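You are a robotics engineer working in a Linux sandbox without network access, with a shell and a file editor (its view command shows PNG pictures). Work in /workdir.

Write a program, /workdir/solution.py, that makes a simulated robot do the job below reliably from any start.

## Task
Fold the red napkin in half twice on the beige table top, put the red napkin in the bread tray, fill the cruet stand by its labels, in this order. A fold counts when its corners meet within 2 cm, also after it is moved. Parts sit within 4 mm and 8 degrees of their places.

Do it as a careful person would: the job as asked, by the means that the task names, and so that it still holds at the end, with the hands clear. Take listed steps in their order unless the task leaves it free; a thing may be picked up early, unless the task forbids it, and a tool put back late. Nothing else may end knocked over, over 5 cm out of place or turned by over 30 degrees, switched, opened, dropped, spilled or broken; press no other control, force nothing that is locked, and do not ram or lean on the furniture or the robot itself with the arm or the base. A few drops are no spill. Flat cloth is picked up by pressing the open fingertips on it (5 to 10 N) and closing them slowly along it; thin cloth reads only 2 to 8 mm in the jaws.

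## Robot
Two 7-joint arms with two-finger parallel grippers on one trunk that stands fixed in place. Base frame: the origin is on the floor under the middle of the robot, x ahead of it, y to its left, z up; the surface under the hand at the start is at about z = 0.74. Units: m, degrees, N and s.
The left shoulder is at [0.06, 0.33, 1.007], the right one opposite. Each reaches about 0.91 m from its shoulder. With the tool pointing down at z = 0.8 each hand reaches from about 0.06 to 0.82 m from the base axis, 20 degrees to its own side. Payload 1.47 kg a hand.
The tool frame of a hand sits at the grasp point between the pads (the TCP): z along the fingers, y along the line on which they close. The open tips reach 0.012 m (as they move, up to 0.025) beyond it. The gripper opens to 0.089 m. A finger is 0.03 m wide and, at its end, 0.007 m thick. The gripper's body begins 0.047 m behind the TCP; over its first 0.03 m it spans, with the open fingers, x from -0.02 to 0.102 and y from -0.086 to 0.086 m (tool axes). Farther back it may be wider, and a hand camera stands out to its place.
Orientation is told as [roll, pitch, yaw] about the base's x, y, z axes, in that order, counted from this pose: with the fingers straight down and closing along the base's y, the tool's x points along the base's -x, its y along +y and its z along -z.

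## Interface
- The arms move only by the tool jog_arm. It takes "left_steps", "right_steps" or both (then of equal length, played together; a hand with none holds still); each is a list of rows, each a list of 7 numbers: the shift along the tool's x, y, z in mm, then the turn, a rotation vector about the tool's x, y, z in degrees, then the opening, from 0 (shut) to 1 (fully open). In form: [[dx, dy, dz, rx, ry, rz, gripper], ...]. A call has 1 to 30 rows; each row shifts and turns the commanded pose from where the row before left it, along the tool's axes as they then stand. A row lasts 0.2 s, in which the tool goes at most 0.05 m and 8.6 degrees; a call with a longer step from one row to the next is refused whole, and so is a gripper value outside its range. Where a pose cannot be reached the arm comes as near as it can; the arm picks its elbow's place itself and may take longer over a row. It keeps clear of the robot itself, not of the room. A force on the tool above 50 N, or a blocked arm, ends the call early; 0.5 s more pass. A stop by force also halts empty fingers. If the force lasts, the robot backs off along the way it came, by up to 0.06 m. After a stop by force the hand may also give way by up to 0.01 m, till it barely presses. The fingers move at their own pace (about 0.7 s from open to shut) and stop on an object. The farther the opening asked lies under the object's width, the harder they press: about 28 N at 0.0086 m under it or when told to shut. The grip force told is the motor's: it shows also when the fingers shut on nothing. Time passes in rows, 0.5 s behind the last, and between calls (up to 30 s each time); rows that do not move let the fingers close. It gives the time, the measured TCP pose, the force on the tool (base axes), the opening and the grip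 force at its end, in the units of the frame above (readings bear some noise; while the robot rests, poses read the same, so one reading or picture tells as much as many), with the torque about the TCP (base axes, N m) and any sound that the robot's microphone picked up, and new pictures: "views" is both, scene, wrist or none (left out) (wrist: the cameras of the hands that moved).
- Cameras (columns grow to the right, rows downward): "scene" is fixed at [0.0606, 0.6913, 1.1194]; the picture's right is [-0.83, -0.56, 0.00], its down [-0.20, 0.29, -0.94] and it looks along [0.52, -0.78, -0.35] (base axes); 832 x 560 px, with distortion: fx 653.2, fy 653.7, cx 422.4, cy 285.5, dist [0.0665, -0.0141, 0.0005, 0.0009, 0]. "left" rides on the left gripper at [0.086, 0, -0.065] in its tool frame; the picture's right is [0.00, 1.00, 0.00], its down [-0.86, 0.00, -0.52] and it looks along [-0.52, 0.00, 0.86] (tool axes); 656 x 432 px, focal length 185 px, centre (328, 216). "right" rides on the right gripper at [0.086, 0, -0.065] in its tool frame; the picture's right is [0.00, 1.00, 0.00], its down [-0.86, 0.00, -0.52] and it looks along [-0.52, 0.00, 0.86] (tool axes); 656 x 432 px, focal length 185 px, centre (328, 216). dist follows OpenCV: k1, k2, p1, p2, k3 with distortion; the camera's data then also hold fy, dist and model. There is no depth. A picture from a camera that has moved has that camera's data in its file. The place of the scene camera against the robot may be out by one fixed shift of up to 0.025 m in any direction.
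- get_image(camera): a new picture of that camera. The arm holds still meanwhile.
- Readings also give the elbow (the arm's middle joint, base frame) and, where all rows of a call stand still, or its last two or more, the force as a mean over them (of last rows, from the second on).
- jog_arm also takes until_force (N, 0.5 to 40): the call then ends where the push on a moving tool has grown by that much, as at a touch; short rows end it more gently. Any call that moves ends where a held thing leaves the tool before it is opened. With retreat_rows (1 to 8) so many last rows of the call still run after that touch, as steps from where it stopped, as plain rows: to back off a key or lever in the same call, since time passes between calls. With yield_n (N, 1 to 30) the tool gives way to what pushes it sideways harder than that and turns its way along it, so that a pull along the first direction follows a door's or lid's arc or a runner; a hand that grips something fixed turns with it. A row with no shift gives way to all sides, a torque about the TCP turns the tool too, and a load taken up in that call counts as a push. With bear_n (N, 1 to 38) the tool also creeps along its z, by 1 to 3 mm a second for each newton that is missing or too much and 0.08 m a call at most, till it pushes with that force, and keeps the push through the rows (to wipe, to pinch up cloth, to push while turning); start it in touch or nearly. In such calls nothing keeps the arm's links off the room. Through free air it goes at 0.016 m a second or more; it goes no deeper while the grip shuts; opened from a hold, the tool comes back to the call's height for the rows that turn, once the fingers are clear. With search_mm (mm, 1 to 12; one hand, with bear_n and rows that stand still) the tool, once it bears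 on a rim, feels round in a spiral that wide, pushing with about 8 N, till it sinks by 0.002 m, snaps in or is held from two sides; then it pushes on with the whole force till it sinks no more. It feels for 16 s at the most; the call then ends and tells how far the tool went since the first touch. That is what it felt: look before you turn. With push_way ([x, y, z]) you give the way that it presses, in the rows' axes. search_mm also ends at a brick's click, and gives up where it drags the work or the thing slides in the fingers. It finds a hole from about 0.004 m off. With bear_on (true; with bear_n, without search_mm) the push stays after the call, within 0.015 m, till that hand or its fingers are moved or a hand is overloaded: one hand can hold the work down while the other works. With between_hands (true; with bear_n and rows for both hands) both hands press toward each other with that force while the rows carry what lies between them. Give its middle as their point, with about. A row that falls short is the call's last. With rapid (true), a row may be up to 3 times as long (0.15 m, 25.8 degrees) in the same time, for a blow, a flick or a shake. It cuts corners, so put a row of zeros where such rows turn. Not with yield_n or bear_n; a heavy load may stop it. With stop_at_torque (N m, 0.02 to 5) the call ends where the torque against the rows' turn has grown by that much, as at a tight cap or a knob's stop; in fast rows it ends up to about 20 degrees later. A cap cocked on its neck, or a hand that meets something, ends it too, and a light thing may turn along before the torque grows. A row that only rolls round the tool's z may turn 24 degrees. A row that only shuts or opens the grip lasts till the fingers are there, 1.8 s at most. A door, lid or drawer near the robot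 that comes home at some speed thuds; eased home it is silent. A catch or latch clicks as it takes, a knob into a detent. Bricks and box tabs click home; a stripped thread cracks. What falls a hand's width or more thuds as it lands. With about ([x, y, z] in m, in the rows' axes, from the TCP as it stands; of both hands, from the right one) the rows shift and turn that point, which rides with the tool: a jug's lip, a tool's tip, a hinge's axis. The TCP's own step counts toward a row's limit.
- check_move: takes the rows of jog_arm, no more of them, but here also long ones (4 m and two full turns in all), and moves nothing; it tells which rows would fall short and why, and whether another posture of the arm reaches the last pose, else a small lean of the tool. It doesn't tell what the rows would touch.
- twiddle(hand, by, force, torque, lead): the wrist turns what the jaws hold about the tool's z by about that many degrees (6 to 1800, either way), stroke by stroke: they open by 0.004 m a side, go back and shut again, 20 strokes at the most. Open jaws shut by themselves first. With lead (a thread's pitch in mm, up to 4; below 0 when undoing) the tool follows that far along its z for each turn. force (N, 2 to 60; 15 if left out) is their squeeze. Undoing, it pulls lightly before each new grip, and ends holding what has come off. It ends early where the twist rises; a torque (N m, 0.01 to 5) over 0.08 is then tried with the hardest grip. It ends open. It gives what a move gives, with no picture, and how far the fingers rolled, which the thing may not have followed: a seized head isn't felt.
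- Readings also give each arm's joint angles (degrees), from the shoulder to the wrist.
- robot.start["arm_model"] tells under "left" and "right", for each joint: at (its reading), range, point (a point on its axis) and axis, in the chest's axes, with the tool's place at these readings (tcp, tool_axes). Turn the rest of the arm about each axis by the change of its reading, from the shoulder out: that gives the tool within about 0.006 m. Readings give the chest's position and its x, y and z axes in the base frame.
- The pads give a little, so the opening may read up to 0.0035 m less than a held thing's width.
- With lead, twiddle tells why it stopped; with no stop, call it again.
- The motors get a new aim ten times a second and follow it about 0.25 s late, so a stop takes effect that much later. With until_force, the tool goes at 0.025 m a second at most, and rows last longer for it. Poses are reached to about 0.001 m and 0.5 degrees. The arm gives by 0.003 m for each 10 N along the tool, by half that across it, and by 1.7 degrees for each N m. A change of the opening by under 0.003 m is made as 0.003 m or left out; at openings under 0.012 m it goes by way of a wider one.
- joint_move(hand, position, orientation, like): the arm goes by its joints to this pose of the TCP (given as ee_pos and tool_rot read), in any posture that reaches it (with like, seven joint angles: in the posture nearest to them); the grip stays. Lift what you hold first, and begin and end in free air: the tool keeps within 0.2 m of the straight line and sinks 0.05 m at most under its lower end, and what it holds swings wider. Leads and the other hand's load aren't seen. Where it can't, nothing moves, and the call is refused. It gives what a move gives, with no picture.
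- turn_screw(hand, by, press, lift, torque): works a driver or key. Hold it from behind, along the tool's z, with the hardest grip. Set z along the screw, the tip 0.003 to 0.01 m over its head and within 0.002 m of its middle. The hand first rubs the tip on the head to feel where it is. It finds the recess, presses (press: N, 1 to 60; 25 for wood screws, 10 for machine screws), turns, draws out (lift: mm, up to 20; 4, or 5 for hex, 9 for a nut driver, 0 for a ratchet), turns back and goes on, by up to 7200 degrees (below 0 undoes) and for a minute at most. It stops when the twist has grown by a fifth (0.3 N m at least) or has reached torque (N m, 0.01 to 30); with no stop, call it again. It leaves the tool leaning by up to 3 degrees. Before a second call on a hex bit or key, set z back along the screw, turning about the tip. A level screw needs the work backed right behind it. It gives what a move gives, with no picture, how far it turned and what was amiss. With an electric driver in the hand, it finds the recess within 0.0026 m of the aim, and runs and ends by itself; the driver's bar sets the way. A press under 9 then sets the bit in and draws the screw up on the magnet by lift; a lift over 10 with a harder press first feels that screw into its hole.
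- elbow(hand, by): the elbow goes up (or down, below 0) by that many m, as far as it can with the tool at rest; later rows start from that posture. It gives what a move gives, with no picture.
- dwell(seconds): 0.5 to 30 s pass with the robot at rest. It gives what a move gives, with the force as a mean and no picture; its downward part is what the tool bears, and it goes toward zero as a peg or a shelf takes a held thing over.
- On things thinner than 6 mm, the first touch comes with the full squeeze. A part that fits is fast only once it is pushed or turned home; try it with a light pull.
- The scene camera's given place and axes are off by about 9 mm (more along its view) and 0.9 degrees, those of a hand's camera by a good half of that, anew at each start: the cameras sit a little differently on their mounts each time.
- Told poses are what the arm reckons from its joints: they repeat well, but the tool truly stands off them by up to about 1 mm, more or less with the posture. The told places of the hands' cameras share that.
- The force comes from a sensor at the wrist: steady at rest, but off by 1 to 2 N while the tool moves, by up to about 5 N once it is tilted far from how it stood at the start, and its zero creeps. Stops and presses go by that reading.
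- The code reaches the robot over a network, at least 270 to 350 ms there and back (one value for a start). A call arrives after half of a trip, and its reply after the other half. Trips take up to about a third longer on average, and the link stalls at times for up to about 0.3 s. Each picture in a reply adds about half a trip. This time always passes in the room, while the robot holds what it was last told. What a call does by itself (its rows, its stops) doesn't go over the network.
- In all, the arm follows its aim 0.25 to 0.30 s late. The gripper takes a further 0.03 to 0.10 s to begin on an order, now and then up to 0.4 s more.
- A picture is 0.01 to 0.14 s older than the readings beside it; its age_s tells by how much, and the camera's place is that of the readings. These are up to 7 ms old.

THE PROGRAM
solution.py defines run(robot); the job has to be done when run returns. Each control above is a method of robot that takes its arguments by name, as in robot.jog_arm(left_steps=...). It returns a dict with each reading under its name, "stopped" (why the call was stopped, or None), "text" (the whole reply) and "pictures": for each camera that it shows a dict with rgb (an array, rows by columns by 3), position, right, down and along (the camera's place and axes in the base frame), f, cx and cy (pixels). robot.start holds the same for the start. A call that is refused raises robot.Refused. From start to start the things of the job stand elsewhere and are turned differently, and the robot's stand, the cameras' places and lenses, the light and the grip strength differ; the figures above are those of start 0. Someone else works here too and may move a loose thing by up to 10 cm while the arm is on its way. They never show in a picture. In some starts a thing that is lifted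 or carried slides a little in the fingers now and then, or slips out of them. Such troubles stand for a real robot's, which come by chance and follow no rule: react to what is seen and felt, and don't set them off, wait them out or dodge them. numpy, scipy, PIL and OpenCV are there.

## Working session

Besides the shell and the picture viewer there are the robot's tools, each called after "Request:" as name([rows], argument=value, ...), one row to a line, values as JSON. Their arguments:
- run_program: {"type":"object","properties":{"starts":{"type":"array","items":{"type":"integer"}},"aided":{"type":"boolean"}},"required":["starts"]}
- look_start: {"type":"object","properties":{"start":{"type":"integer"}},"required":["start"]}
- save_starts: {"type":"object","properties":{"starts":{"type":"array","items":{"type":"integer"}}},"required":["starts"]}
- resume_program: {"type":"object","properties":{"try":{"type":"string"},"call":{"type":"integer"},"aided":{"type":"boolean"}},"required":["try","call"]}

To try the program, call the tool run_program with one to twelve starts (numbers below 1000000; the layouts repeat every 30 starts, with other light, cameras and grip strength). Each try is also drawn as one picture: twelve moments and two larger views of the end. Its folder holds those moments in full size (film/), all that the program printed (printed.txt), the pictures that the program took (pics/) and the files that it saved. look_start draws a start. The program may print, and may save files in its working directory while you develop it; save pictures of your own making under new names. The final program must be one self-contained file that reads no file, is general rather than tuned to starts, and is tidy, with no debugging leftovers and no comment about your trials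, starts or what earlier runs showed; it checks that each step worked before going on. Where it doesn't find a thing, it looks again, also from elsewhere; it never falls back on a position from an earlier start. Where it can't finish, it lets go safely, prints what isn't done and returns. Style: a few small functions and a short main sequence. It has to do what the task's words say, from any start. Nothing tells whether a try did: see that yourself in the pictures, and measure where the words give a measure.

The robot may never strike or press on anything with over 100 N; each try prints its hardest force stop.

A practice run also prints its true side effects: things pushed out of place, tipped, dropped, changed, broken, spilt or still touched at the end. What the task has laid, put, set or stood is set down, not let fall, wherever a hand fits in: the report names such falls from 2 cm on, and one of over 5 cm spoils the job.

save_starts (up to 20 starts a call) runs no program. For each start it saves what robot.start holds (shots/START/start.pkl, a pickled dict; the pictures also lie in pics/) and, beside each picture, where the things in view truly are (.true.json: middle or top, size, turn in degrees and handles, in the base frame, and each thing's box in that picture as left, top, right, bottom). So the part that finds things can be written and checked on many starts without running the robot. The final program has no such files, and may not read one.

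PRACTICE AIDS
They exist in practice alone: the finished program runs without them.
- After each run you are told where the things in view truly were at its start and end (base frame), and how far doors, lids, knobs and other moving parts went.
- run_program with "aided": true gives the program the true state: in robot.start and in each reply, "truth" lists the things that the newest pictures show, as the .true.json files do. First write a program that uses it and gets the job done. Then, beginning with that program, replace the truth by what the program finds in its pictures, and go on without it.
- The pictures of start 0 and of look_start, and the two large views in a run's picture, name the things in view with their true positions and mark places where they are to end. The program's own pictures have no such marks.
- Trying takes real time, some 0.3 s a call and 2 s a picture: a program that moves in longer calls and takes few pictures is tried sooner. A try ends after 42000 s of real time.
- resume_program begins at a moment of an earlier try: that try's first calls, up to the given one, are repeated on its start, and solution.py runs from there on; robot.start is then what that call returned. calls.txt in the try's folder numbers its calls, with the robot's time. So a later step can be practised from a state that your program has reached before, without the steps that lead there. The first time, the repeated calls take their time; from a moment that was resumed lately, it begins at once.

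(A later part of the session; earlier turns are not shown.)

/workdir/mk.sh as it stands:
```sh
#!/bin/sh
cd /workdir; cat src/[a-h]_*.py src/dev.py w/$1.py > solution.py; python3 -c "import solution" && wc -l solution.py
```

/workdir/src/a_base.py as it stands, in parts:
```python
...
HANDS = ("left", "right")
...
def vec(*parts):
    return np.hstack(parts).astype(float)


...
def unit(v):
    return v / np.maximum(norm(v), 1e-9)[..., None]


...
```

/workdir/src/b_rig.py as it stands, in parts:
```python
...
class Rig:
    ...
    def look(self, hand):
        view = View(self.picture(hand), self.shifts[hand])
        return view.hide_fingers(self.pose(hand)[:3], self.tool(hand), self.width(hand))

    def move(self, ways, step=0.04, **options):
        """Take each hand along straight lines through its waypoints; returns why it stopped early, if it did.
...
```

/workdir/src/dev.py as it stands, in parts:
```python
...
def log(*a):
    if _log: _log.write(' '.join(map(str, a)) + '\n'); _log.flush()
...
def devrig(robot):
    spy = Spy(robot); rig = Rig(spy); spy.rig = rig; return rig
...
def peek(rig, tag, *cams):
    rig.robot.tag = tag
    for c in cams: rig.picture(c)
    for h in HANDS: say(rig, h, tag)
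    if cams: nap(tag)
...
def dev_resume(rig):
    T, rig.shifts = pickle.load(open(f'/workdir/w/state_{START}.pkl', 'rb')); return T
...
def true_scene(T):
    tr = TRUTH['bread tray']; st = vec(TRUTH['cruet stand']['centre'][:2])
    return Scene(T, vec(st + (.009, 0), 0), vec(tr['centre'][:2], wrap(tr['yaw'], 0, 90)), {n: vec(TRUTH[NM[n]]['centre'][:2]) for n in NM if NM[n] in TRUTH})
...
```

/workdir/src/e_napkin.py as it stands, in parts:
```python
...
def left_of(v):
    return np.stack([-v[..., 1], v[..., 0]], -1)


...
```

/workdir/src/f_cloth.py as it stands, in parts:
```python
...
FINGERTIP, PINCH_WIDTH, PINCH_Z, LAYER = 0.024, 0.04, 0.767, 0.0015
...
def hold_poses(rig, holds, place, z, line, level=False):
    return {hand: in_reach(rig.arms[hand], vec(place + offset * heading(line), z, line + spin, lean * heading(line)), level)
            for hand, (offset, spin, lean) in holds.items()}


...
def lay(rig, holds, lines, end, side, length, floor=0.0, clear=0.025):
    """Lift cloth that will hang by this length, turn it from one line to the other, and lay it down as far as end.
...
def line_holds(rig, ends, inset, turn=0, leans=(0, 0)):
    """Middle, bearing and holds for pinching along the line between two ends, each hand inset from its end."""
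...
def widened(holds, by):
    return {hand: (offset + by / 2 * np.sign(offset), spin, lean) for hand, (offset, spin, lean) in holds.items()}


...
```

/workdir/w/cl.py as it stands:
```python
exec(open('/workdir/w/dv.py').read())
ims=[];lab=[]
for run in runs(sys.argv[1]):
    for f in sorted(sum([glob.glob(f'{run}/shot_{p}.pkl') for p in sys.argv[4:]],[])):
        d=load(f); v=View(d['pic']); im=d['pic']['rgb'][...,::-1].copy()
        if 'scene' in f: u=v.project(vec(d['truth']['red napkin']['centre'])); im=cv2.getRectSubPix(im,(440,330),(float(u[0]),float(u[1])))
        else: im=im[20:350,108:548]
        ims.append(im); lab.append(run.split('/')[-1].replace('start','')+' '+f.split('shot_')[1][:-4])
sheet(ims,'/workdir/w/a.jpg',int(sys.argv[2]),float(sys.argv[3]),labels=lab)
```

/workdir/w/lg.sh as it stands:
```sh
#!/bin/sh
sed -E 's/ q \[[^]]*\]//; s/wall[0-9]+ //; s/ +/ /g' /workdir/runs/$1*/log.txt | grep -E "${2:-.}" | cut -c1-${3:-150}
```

```bash
cd /workdir; cat > w/x7.py <<'E'
TRY=int(re.findall(r'runs/(\d+)',os.getcwd())[-1]) if 'runs' in os.getcwd() else 0
def edge_pinch(rig,ends,inward,opening,outer,anchor,force,tilt,z):
    shift=(outer+opening/2)*inward
    middle,line,holds=line_holds(rig,ends+shift,.017,leans=(0,10))
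    poses=hold_poses(rig,holds,middle,z,line,level=True)
    for p in poses.values(): p[4:]+=tilt*inward
    rig.move({h:[dict(to=p+(0,0,.08,0,0,0),opening=opening),dict(to=p,rows=3)] for h,p in poses.items()},step=.048)
    rig.move({h:dict(rows=5) for h in poses},bear_n=force); peek(rig,'pressed',*HANDS)
    rig.move({h:dict(opening=0,by=vec(anchor*inward*(opening-.006)/2,0),rows=round(opening/.004)) for h in poses},bear_n=force); peek(rig,'shut')
    rig.move({h:dict(by=(0,0,.02)) for h in poses}); peek(rig,'pinched',*HANDS)
    return middle+anchor*inward*(opening-.006)/2,line,holds
VAR=[(.05,-.008,1,10,4),(.06,.004,0,10,0),(.06,.004,1,10,0),(.06,.004,0,20,0),(.05,-.008,0,10,4)]
def run(robot):
    rig=devrig(robot); spy=rig.robot
    try:
        T=dev_resume(rig); sc=true_scene(T); v=VAR[(TRY-19)%len(VAR)]; log('VAR',v)
        ends=np.array([(.528,.064),(.451,.206)]); inward=left_of(unit(ends[1]-ends[0]))
        middle,line,holds=edge_pinch(rig,ends,inward,*v,PINCH_Z+.004)
        lay(rig,widened(holds,.002),(line,line),middle+.03*inward,1,.14,.003)
        look(rig,sc,'E')
    except Exception: log(traceback.format_exc())
E
./mk.sh x7
```

```text
921 solution.py
```

Request:
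resume_program(try="018_start79", call=73, aided=true)

```text
start 79: the program ran to its end; ended at 202 s after 18 calls; force stops 0; side effects: none; picture: runs/019_start79/film.png
truly, at the start (base frame, m): red napkin middle [0.511, 0.116, 0.758], its own corners [[0.42, 0.214, 0.748], [0.493, 0.136, 0.741], [0.626, 0.076, 0.741], [0.464, 0.164, 0.783]], 23% lying open; beige table top top [0.61, -0.05, 0.74], turned -90.0 degrees; set basket top [0.39, -0.221, 0.744], turned -79.0 degrees; salt cellar middle [0.583, -0.351, 0.771], turned 50.0 degrees; pepper pot middle [0.57, -0.226, 0.771], turned 49.0 degrees; oil cruet middle [0.64, -0.311, 0.787], turned 97.0 degrees; vinegar cruet middle [0.652, -0.246, 0.787], turned 121.0 degrees; herb shaker middle [0.739, 0.066, 0.771], turned 113.0 degrees; bread tray middle [0.39, -0.221, 0.757], turned -79.0 degrees; cruet stand middle [0.662, -0.02, 0.752], turned -90.0 degrees
truly, at the end (base frame, m): red napkin middle [0.389, 0.075, 0.746], its own corners [[0.492, 0.045, 0.743], [0.493, 0.046, 0.743], [0.337, 0.065, 0.741], [0.492, 0.038, 0.742]], 25% lying open; beige table top top [0.61, -0.05, 0.74], turned -90.0 degrees; set basket top [0.39, -0.221, 0.744], turned -79.0 degrees; salt cellar middle [0.583, -0.351, 0.771], turned 50.0 degrees; pepper pot middle [0.57, -0.226, 0.771], turned 49.0 degrees; oil cruet middle [0.64, -0.311, 0.787], turned 97.0 degrees; vinegar cruet middle [0.652, -0.246, 0.787], turned 121.0 degrees; herb shaker middle [0.739, 0.066, 0.771], turned 113.0 degrees; cruet stand middle [0.662, -0.02, 0.752], turned -90.0 degrees; bread tray middle [0.39, -0.221, 0.757], turned -79.0 degrees
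truly, parts that move: dough mixer guard turns from 0 (shut) to 80 (open) degrees: 0 at the start, 0 to 0 on the way, 0 at the end; dough mixer speed dial turns from 0 (shut) to 120 (open) degrees: 0 at the start, 0 to 0 on the way, 0 at the end
```

```bash
cd /workdir; w/lg.sh 019 'NAP|ROUND|VAR|STOP|SHORT|shut|pinched|pressed|Error' 160; python3 w/cl.py '019*' 4 0.9 '*'
```

```text
VAR (0.05, -0.008, 1, 10, 4)
#4 t174.7 pressed left [ 0.446 0.184 0.764 118.697 -2.847 -1.672] F [-0.8, 2.9, 9.7] w 0.0508
#4 t174.7 pressed right [ 0.509 0.069 0.766 -61.708 -7.612 7.039] F [1.6, -0.7, 8.0] w 0.0508
 NAP pressed [[0.532, 0.067, 0.747], [0.528, 0.066, 0.748], [0.524, 0.047, 0.744], [0.533, 0.064, 0.741]] top 0.756 mm [ 4 7 9 19 20 22]
#5 t179.6 shut left [ 0.429 0.171 0.767 118.688 -2.79 -1.983] F [1.8, 0.4, 9.3] w 0.006
#5 t179.6 shut right [ 0.489 0.061 0.769 -61.502 -7.732 7.188] F [0.2, 0.1, 10.9] w 0.0032
SHORT [('left', array([ 0.425, 0.171, 0.782, 118.593, -3.504, -2.138]), array([ 0.429, 0.171, 0.787, 118.688, -2.79 , -1.983, 0. ])), ('right', array([ 0.486, 0
#8 t180.8 pinched left [ 0.425 0.171 0.782 118.593 -3.504 -2.138] F [0.3, -0.4, -0.2] w 0.0055
#8 t180.8 pinched right [ 0.486 0.059 0.781 -61.541 -8.337 6.865] F [-0.3, 0.2, -0.1] w 0.0032
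 NAP pinched [[0.49, 0.051, 0.765], [0.491, 0.049, 0.767], [0.515, 0.047, 0.747], [0.493, 0.044, 0.754]] top 0.784 mm [ 3 13 14 23 31 31]
 NAP hang [[0.325, -0.042, 0.894], [0.327, -0.044, 0.896], [0.298, 0.071, 0.766], [0.329, -0.048, 0.883]] top 0.913 mm [ 3 13 14 170 173 176]
 NAP laid [[0.467, 0.034, 0.757], [0.469, 0.032, 0.759], [0.338, 0.065, 0.741], [0.471, 0.028, 0.746]] top 0.775 mm [ 3 13 14 134 136 138]
ROUND E call 18 area 0.237 [0.147 0.168 0.149 0.163] [[0.359, -0.036], [0.486, 0.038], [0.41, 0.188], [0.284, 0.11]]
 NAP [[0.492, 0.045, 0.743], [0.493, 0.046, 0.743], [0.337, 0.065, 0.741], [0.492, 0.038, 0.742]] top 0.76 mm [ 1 7 8 156 157 157]
```

View /workdir/w/a.jpg

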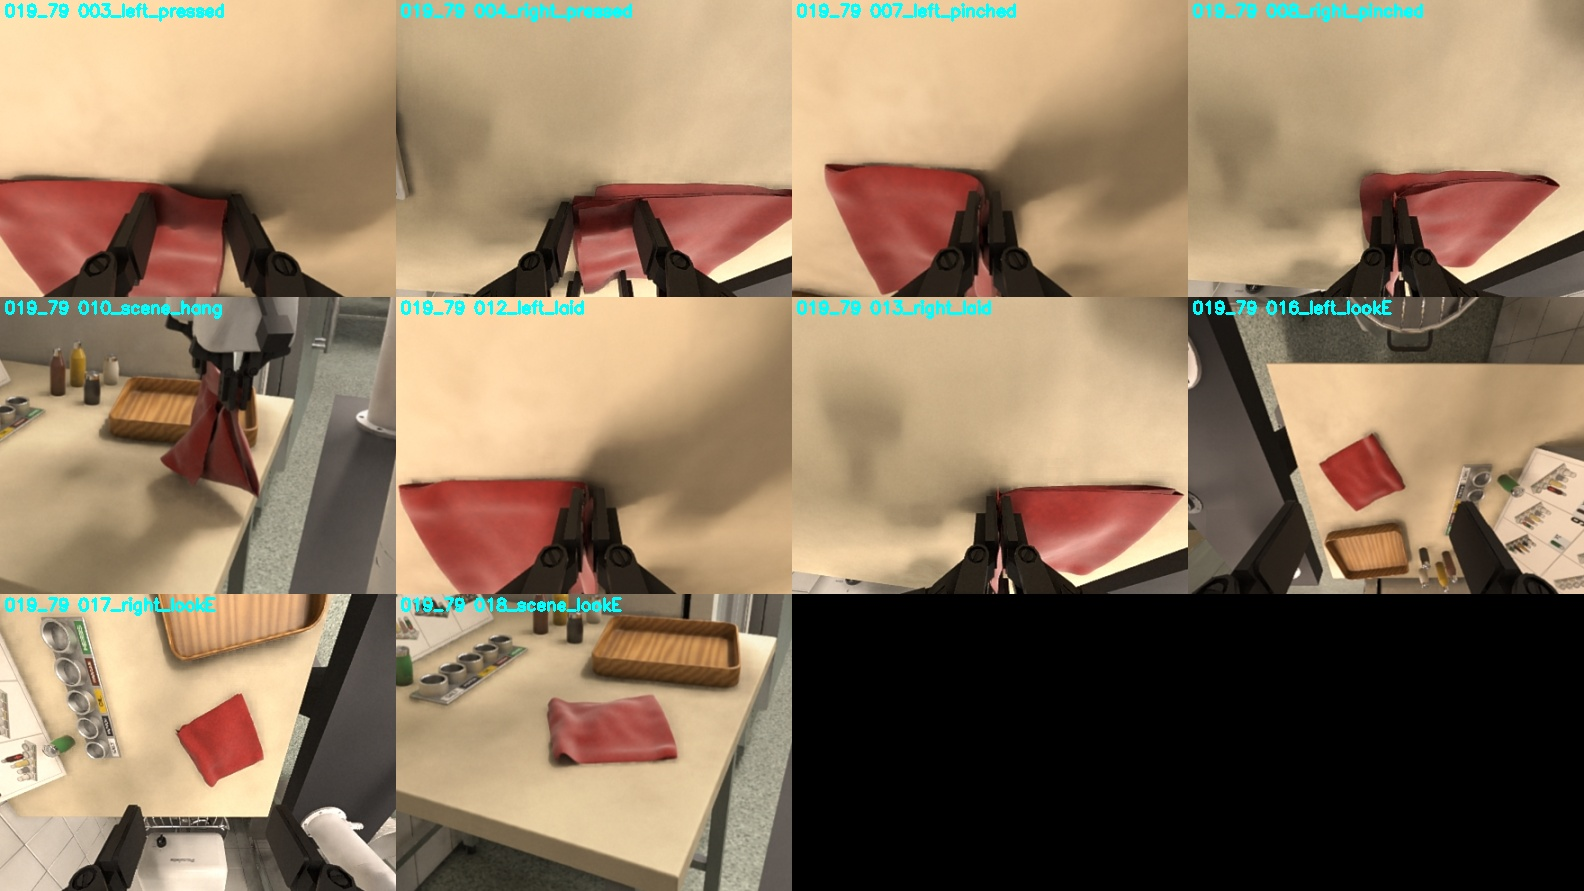

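```bash
ls /workdir/runs | tail -3; grep -c . /workdir/runs/019_start79/log.txt; grep -o 'wall[0-9]*' /workdir/runs/019_start79/log.txt | tail -1
```

```text
018_start79
018_start98
019_start79
18
wall2329
```

Request:
resume_program(try="018_start79", call=73, aided=true)

```text
start 79: the program ran to its end; ended at 195 s after 18 calls; force stops 0; side effects: none; picture: runs/020_start79/film.png
truly, at the start (base frame, m): red napkin middle [0.511, 0.116, 0.758], its own corners [[0.42, 0.214, 0.748], [0.493, 0.136, 0.741], [0.626, 0.076, 0.741], [0.464, 0.164, 0.783]], 23% lying open; beige table top top [0.61, -0.05, 0.74], turned -90.0 degrees; set basket top [0.39, -0.221, 0.744], turned -79.0 degrees; salt cellar middle [0.583, -0.351, 0.771], turned 50.0 degrees; pepper pot middle [0.57, -0.226, 0.771], turned 49.0 degrees; oil cruet middle [0.64, -0.311, 0.787], turned 97.0 degrees; vinegar cruet middle [0.652, -0.246, 0.787], turned 121.0 degrees; herb shaker middle [0.739, 0.066, 0.771], turned 113.0 degrees; bread tray middle [0.39, -0.221, 0.757], turned -79.0 degrees; cruet stand middle [0.662, -0.02, 0.752], turned -90.0 degrees
truly, at the end (base frame, m): red napkin middle [0.429, 0.098, 0.743], its own corners [[0.536, 0.069, 0.743], [0.532, 0.068, 0.744], [0.524, 0.049, 0.743], [0.536, 0.066, 0.741]], 27% lying open; beige table top top [0.61, -0.05, 0.74], turned -90.0 degrees; set basket top [0.39, -0.221, 0.744], turned -79.0 degrees; salt cellar middle [0.583, -0.351, 0.771], turned 50.0 degrees; pepper pot middle [0.57, -0.226, 0.771], turned 49.0 degrees; oil cruet middle [0.64, -0.311, 0.787], turned 97.0 degrees; vinegar cruet middle [0.652, -0.246, 0.787], turned 121.0 degrees; herb shaker middle [0.739, 0.066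, 0.771], turned 113.0 degrees; cruet stand middle [0.662, -0.02, 0.752], turned -90.0 degrees; bread tray middle [0.39, -0.221, 0.757], turned -79.0 degrees
truly, parts that move: dough mixer guard turns from 0 (shut) to 80 (open) degrees: 0 at the start, 0 to 0 on the way, 0 at the end; dough mixer speed dial turns from 0 (shut) to 120 (open) degrees: 0 at the start, 0 to 0 on the way, 0 at the end
```

Request:
resume_program(try="018_start79", call=73, aided=true)

```text
start 79: the program ran to its end; ended at 198 s after 18 calls; force stops 0; side effects: none; picture: runs/021_start79/film.png
truly, at the start (base frame, m): red napkin middle [0.511, 0.116, 0.758], its own corners [[0.42, 0.214, 0.748], [0.493, 0.136, 0.741], [0.626, 0.076, 0.741], [0.464, 0.164, 0.783]], 23% lying open; beige table top top [0.61, -0.05, 0.74], turned -90.0 degrees; set basket top [0.39, -0.221, 0.744], turned -79.0 degrees; salt cellar middle [0.583, -0.351, 0.771], turned 50.0 degrees; pepper pot middle [0.57, -0.226, 0.771], turned 49.0 degrees; oil cruet middle [0.64, -0.311, 0.787], turned 97.0 degrees; vinegar cruet middle [0.652, -0.246, 0.787], turned 121.0 degrees; herb shaker middle [0.739, 0.066, 0.771], turned 113.0 degrees; bread tray middle [0.39, -0.221, 0.757], turned -79.0 degrees; cruet stand middle [0.662, -0.02, 0.752], turned -90.0 degrees
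truly, at the end (base frame, m): red napkin middle [0.38, 0.075, 0.746], its own corners [[0.477, 0.04, 0.742], [0.467, 0.032, 0.743], [0.462, 0.02, 0.746], [0.476, 0.038, 0.741]], 22% lying open; beige table top top [0.61, -0.05, 0.74], turned -90.0 degrees; set basket top [0.39, -0.221, 0.744], turned -79.0 degrees; salt cellar middle [0.583, -0.351, 0.771], turned 50.0 degrees; pepper pot middle [0.57, -0.226, 0.771], turned 49.0 degrees; oil cruet middle [0.64, -0.311, 0.787], turned 97.0 degrees; vinegar cruet middle [0.652, -0.246, 0.787], turned 121.0 degrees; herb shaker middle [0.739, 0.066, 0.771], turned 113.0 degrees; cruet stand middle [0.662, -0.02, 0.752], turned -90.0 degrees; bread tray middle [0.39, -0.221, 0.757], turned -79.0 degrees
truly, parts that move: dough mixer guard turns from 0 (shut) to 80 (open) degrees: 0 at the start, 0 to 0 on the way, 0 at the end; dough mixer speed dial turns from 0 (shut) to 120 (open) degrees: 0 at the start, 0 to 0 on the way, 0 at the end
```

```bash
cd /workdir; for r in 020 021; do w/lg.sh $r 'NAP|VAR|STOP|shut|pressed|Error' 160; stat -c '%w %y' runs/$r*/log.txt; done; python3 w/cl.py '02[01]*' 5 0.7 '*pinched' '*hang' '*scene_lookE' '*right_lookE'
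```

```text
VAR (0.06, 0.004, 0, 10, 0)
#4 t174.8 pressed left [ 0.432 0.174 0.763 118.7 0.28 -0.303] F [-1.9, 1.0, 11.4] w 0.0612
#4 t174.8 pressed right [ 0.492 0.061 0.766 -61.292 -4.698 8.372] F [-0.9, -1.7, 10.3] w 0.0616
 NAP pressed [[0.533, 0.069, 0.741], [0.528, 0.067, 0.741], [0.524, 0.048, 0.741], [0.533, 0.066, 0.74]] top 0.755 mm [ 3 5 5 19 20 23]
 #5 t177.9 STOP stopped in row 3 (right hand): the held thing left the tool; the commanded pose is now the
#5 t177.9 shut left [ 0.433 0.173 0.766 118.702 0.679 -0.198] F [-0.5, 0.0, 1.9] w 0.0476
#5 t177.9 shut right [ 0.493 0.063 0.769 -61.308 -4.522 8.469] F [0.6, -0.2, 1.5] w 0.0483
 NAP pinched [[0.536, 0.069, 0.743], [0.531, 0.068, 0.744], [0.523, 0.049, 0.743], [0.536, 0.067, 0.741]] top 0.755 mm [ 3 5 6 21 22 24]
 NAP hang [[0.536, 0.069, 0.743], [0.531, 0.068, 0.744], [0.523, 0.049, 0.743], [0.536, 0.067, 0.741]] top 0.755 mm [ 3 5 6 21 22 24]
 NAP laid [[0.536, 0.069, 0.743], [0.532, 0.068, 0.744], [0.523, 0.049, 0.743], [0.536, 0.067, 0.741]] top 0.755 mm [ 3 4 5 21 22 24]
 NAP [[0.536, 0.069, 0.743], [0.532, 0.068, 0.744], [0.524, 0.049, 0.743], [0.536, 0.066, 0.741]] top 0.755 mm [ 4 4 5 21 21 23]
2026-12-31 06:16:10.357393240 +0000 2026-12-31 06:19:42.465383715 +0000
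VAR (0.06, 0.004, 1, 10, 0)
#4 t174.8 pressed left [ 0.432 0.174 0.763 118.7 0.28 -0.303] F [-1.8, 1.3, 11.2] w 0.0612
#4 t174.8 pressed right [ 0.492 0.061 0.766 -61.292 -4.698 8.372] F [-0.9, -1.7, 10.3] w 0.0616
 NAP pressed [[0.533, 0.069, 0.741], [0.528, 0.067, 0.741], [0.524, 0.048, 0.741], [0.533, 0.066, 0.74]] top 0.755 mm [ 3 5 5 19 20 23]
#5 t179.7 shut left [ 0.41 0.161 0.768 118.701 0.503 -0.295] F [1.8, 0.6, 9.3] w 0.006
#5 t179.7 shut right [ 0.471 0.051 0.77 -61.451 -4.162 8.893] F [2.2, 1.4, 10.4] w 0.0071
 NAP pinched [[0.484, 0.044, 0.744], [0.474, 0.038, 0.751], [0.478, 0.028, 0.754], [0.481, 0.04, 0.741]] top 0.783 mm [ 6 11 12 14 18 20]
 NAP hang [[0.317, -0.049, 0.869], [0.309, -0.054, 0.879], [0.312, -0.064, 0.881], [0.313, -0.054, 0.866]] top 0.909 mm [ 7 11 14 14 18 20]
 NAP laid [[0.461, 0.028, 0.741], [0.45, 0.022, 0.742], [0.453, 0.012, 0.744], [0.461, 0.025, 0.74]] top 0.773 mm [ 3 11 12 13 16 18]
 NAP [[0.477, 0.04, 0.742], [0.467, 0.032, 0.743], [0.462, 0.02, 0.746], [0.476, 0.038, 0.741]] top 0.77 mm [ 2 11 13 13 23 25]
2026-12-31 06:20:51.209380628 +0000 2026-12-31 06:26:35.293365175 +0000
```

View /workdir/w/a.jpg

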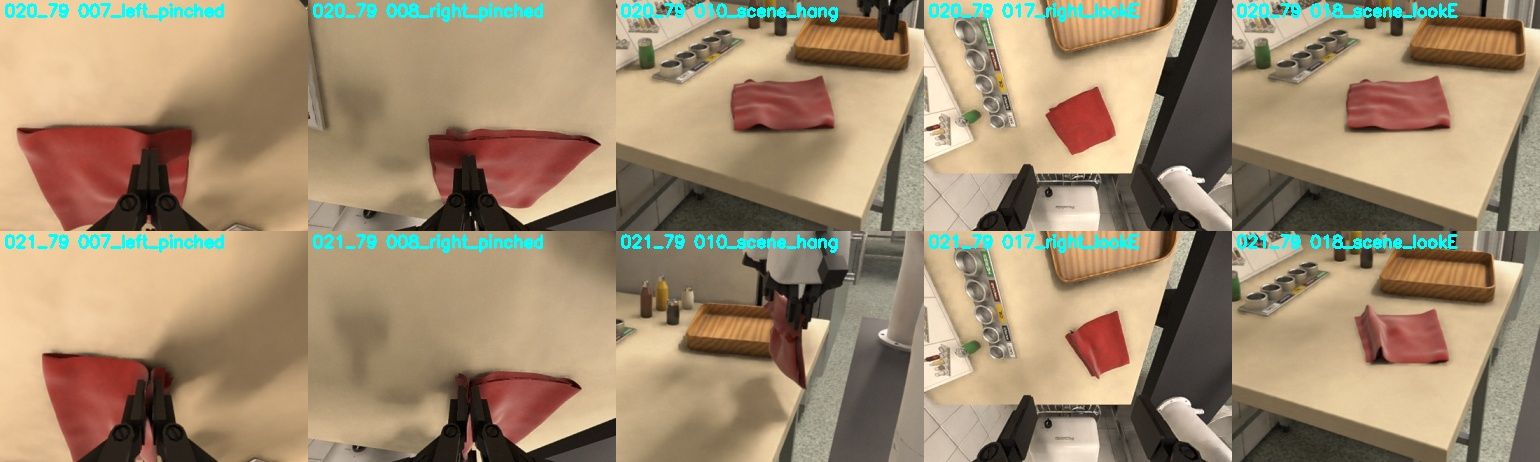

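```bash
cd /workdir; cat w/n2.py | head -30; python3 w/n2.py '018_start[67][58]' 5 'look*' 0.62
```

```text
exec(open('w/n1.py').read().split("if __name__")[0])
import sys
ims=[];lab=[];cols=int(sys.argv[2]); pat=sys.argv[3] if len(sys.argv)>3 else 'look*'; sc=float(sys.argv[4]) if len(sys.argv)>4 else .75
for run in runs(sys.argv[1]):
    s=int(run.split('start')[-1]); L=sorted(glob.glob(f'{run}/shot_*_left_{pat}.pkl')); R=sorted(glob.glob(f'{run}/shot_*_right_{pat}.pkl')); k=0
    for a,b in zip(L,R):
        V=[view_of(a),view_of(b)]; tr=V[1].truth; mid=load(f'w/state_{s}.pkl')[0]+SPREAD_AT
        try: n=Napkin(V,mid)
        except Failed: continue
        im,px=drawn(n,V,mid,np.array(tr['red napkin']['own_corners']) if 'red napkin' in tr else None)
        ims.append(im[30:470,30:470]); lab.append(f'{s} {V[1].name.split("_",1)[1].replace("right_","")} {n.area:.2f}'); k+=1
    while k%cols: ims.append(np.zeros((9,9,3),np.uint8)); lab.append(''); k+=1
sheet(ims,'w/a.jpg',cols,sc,labels=lab)
```

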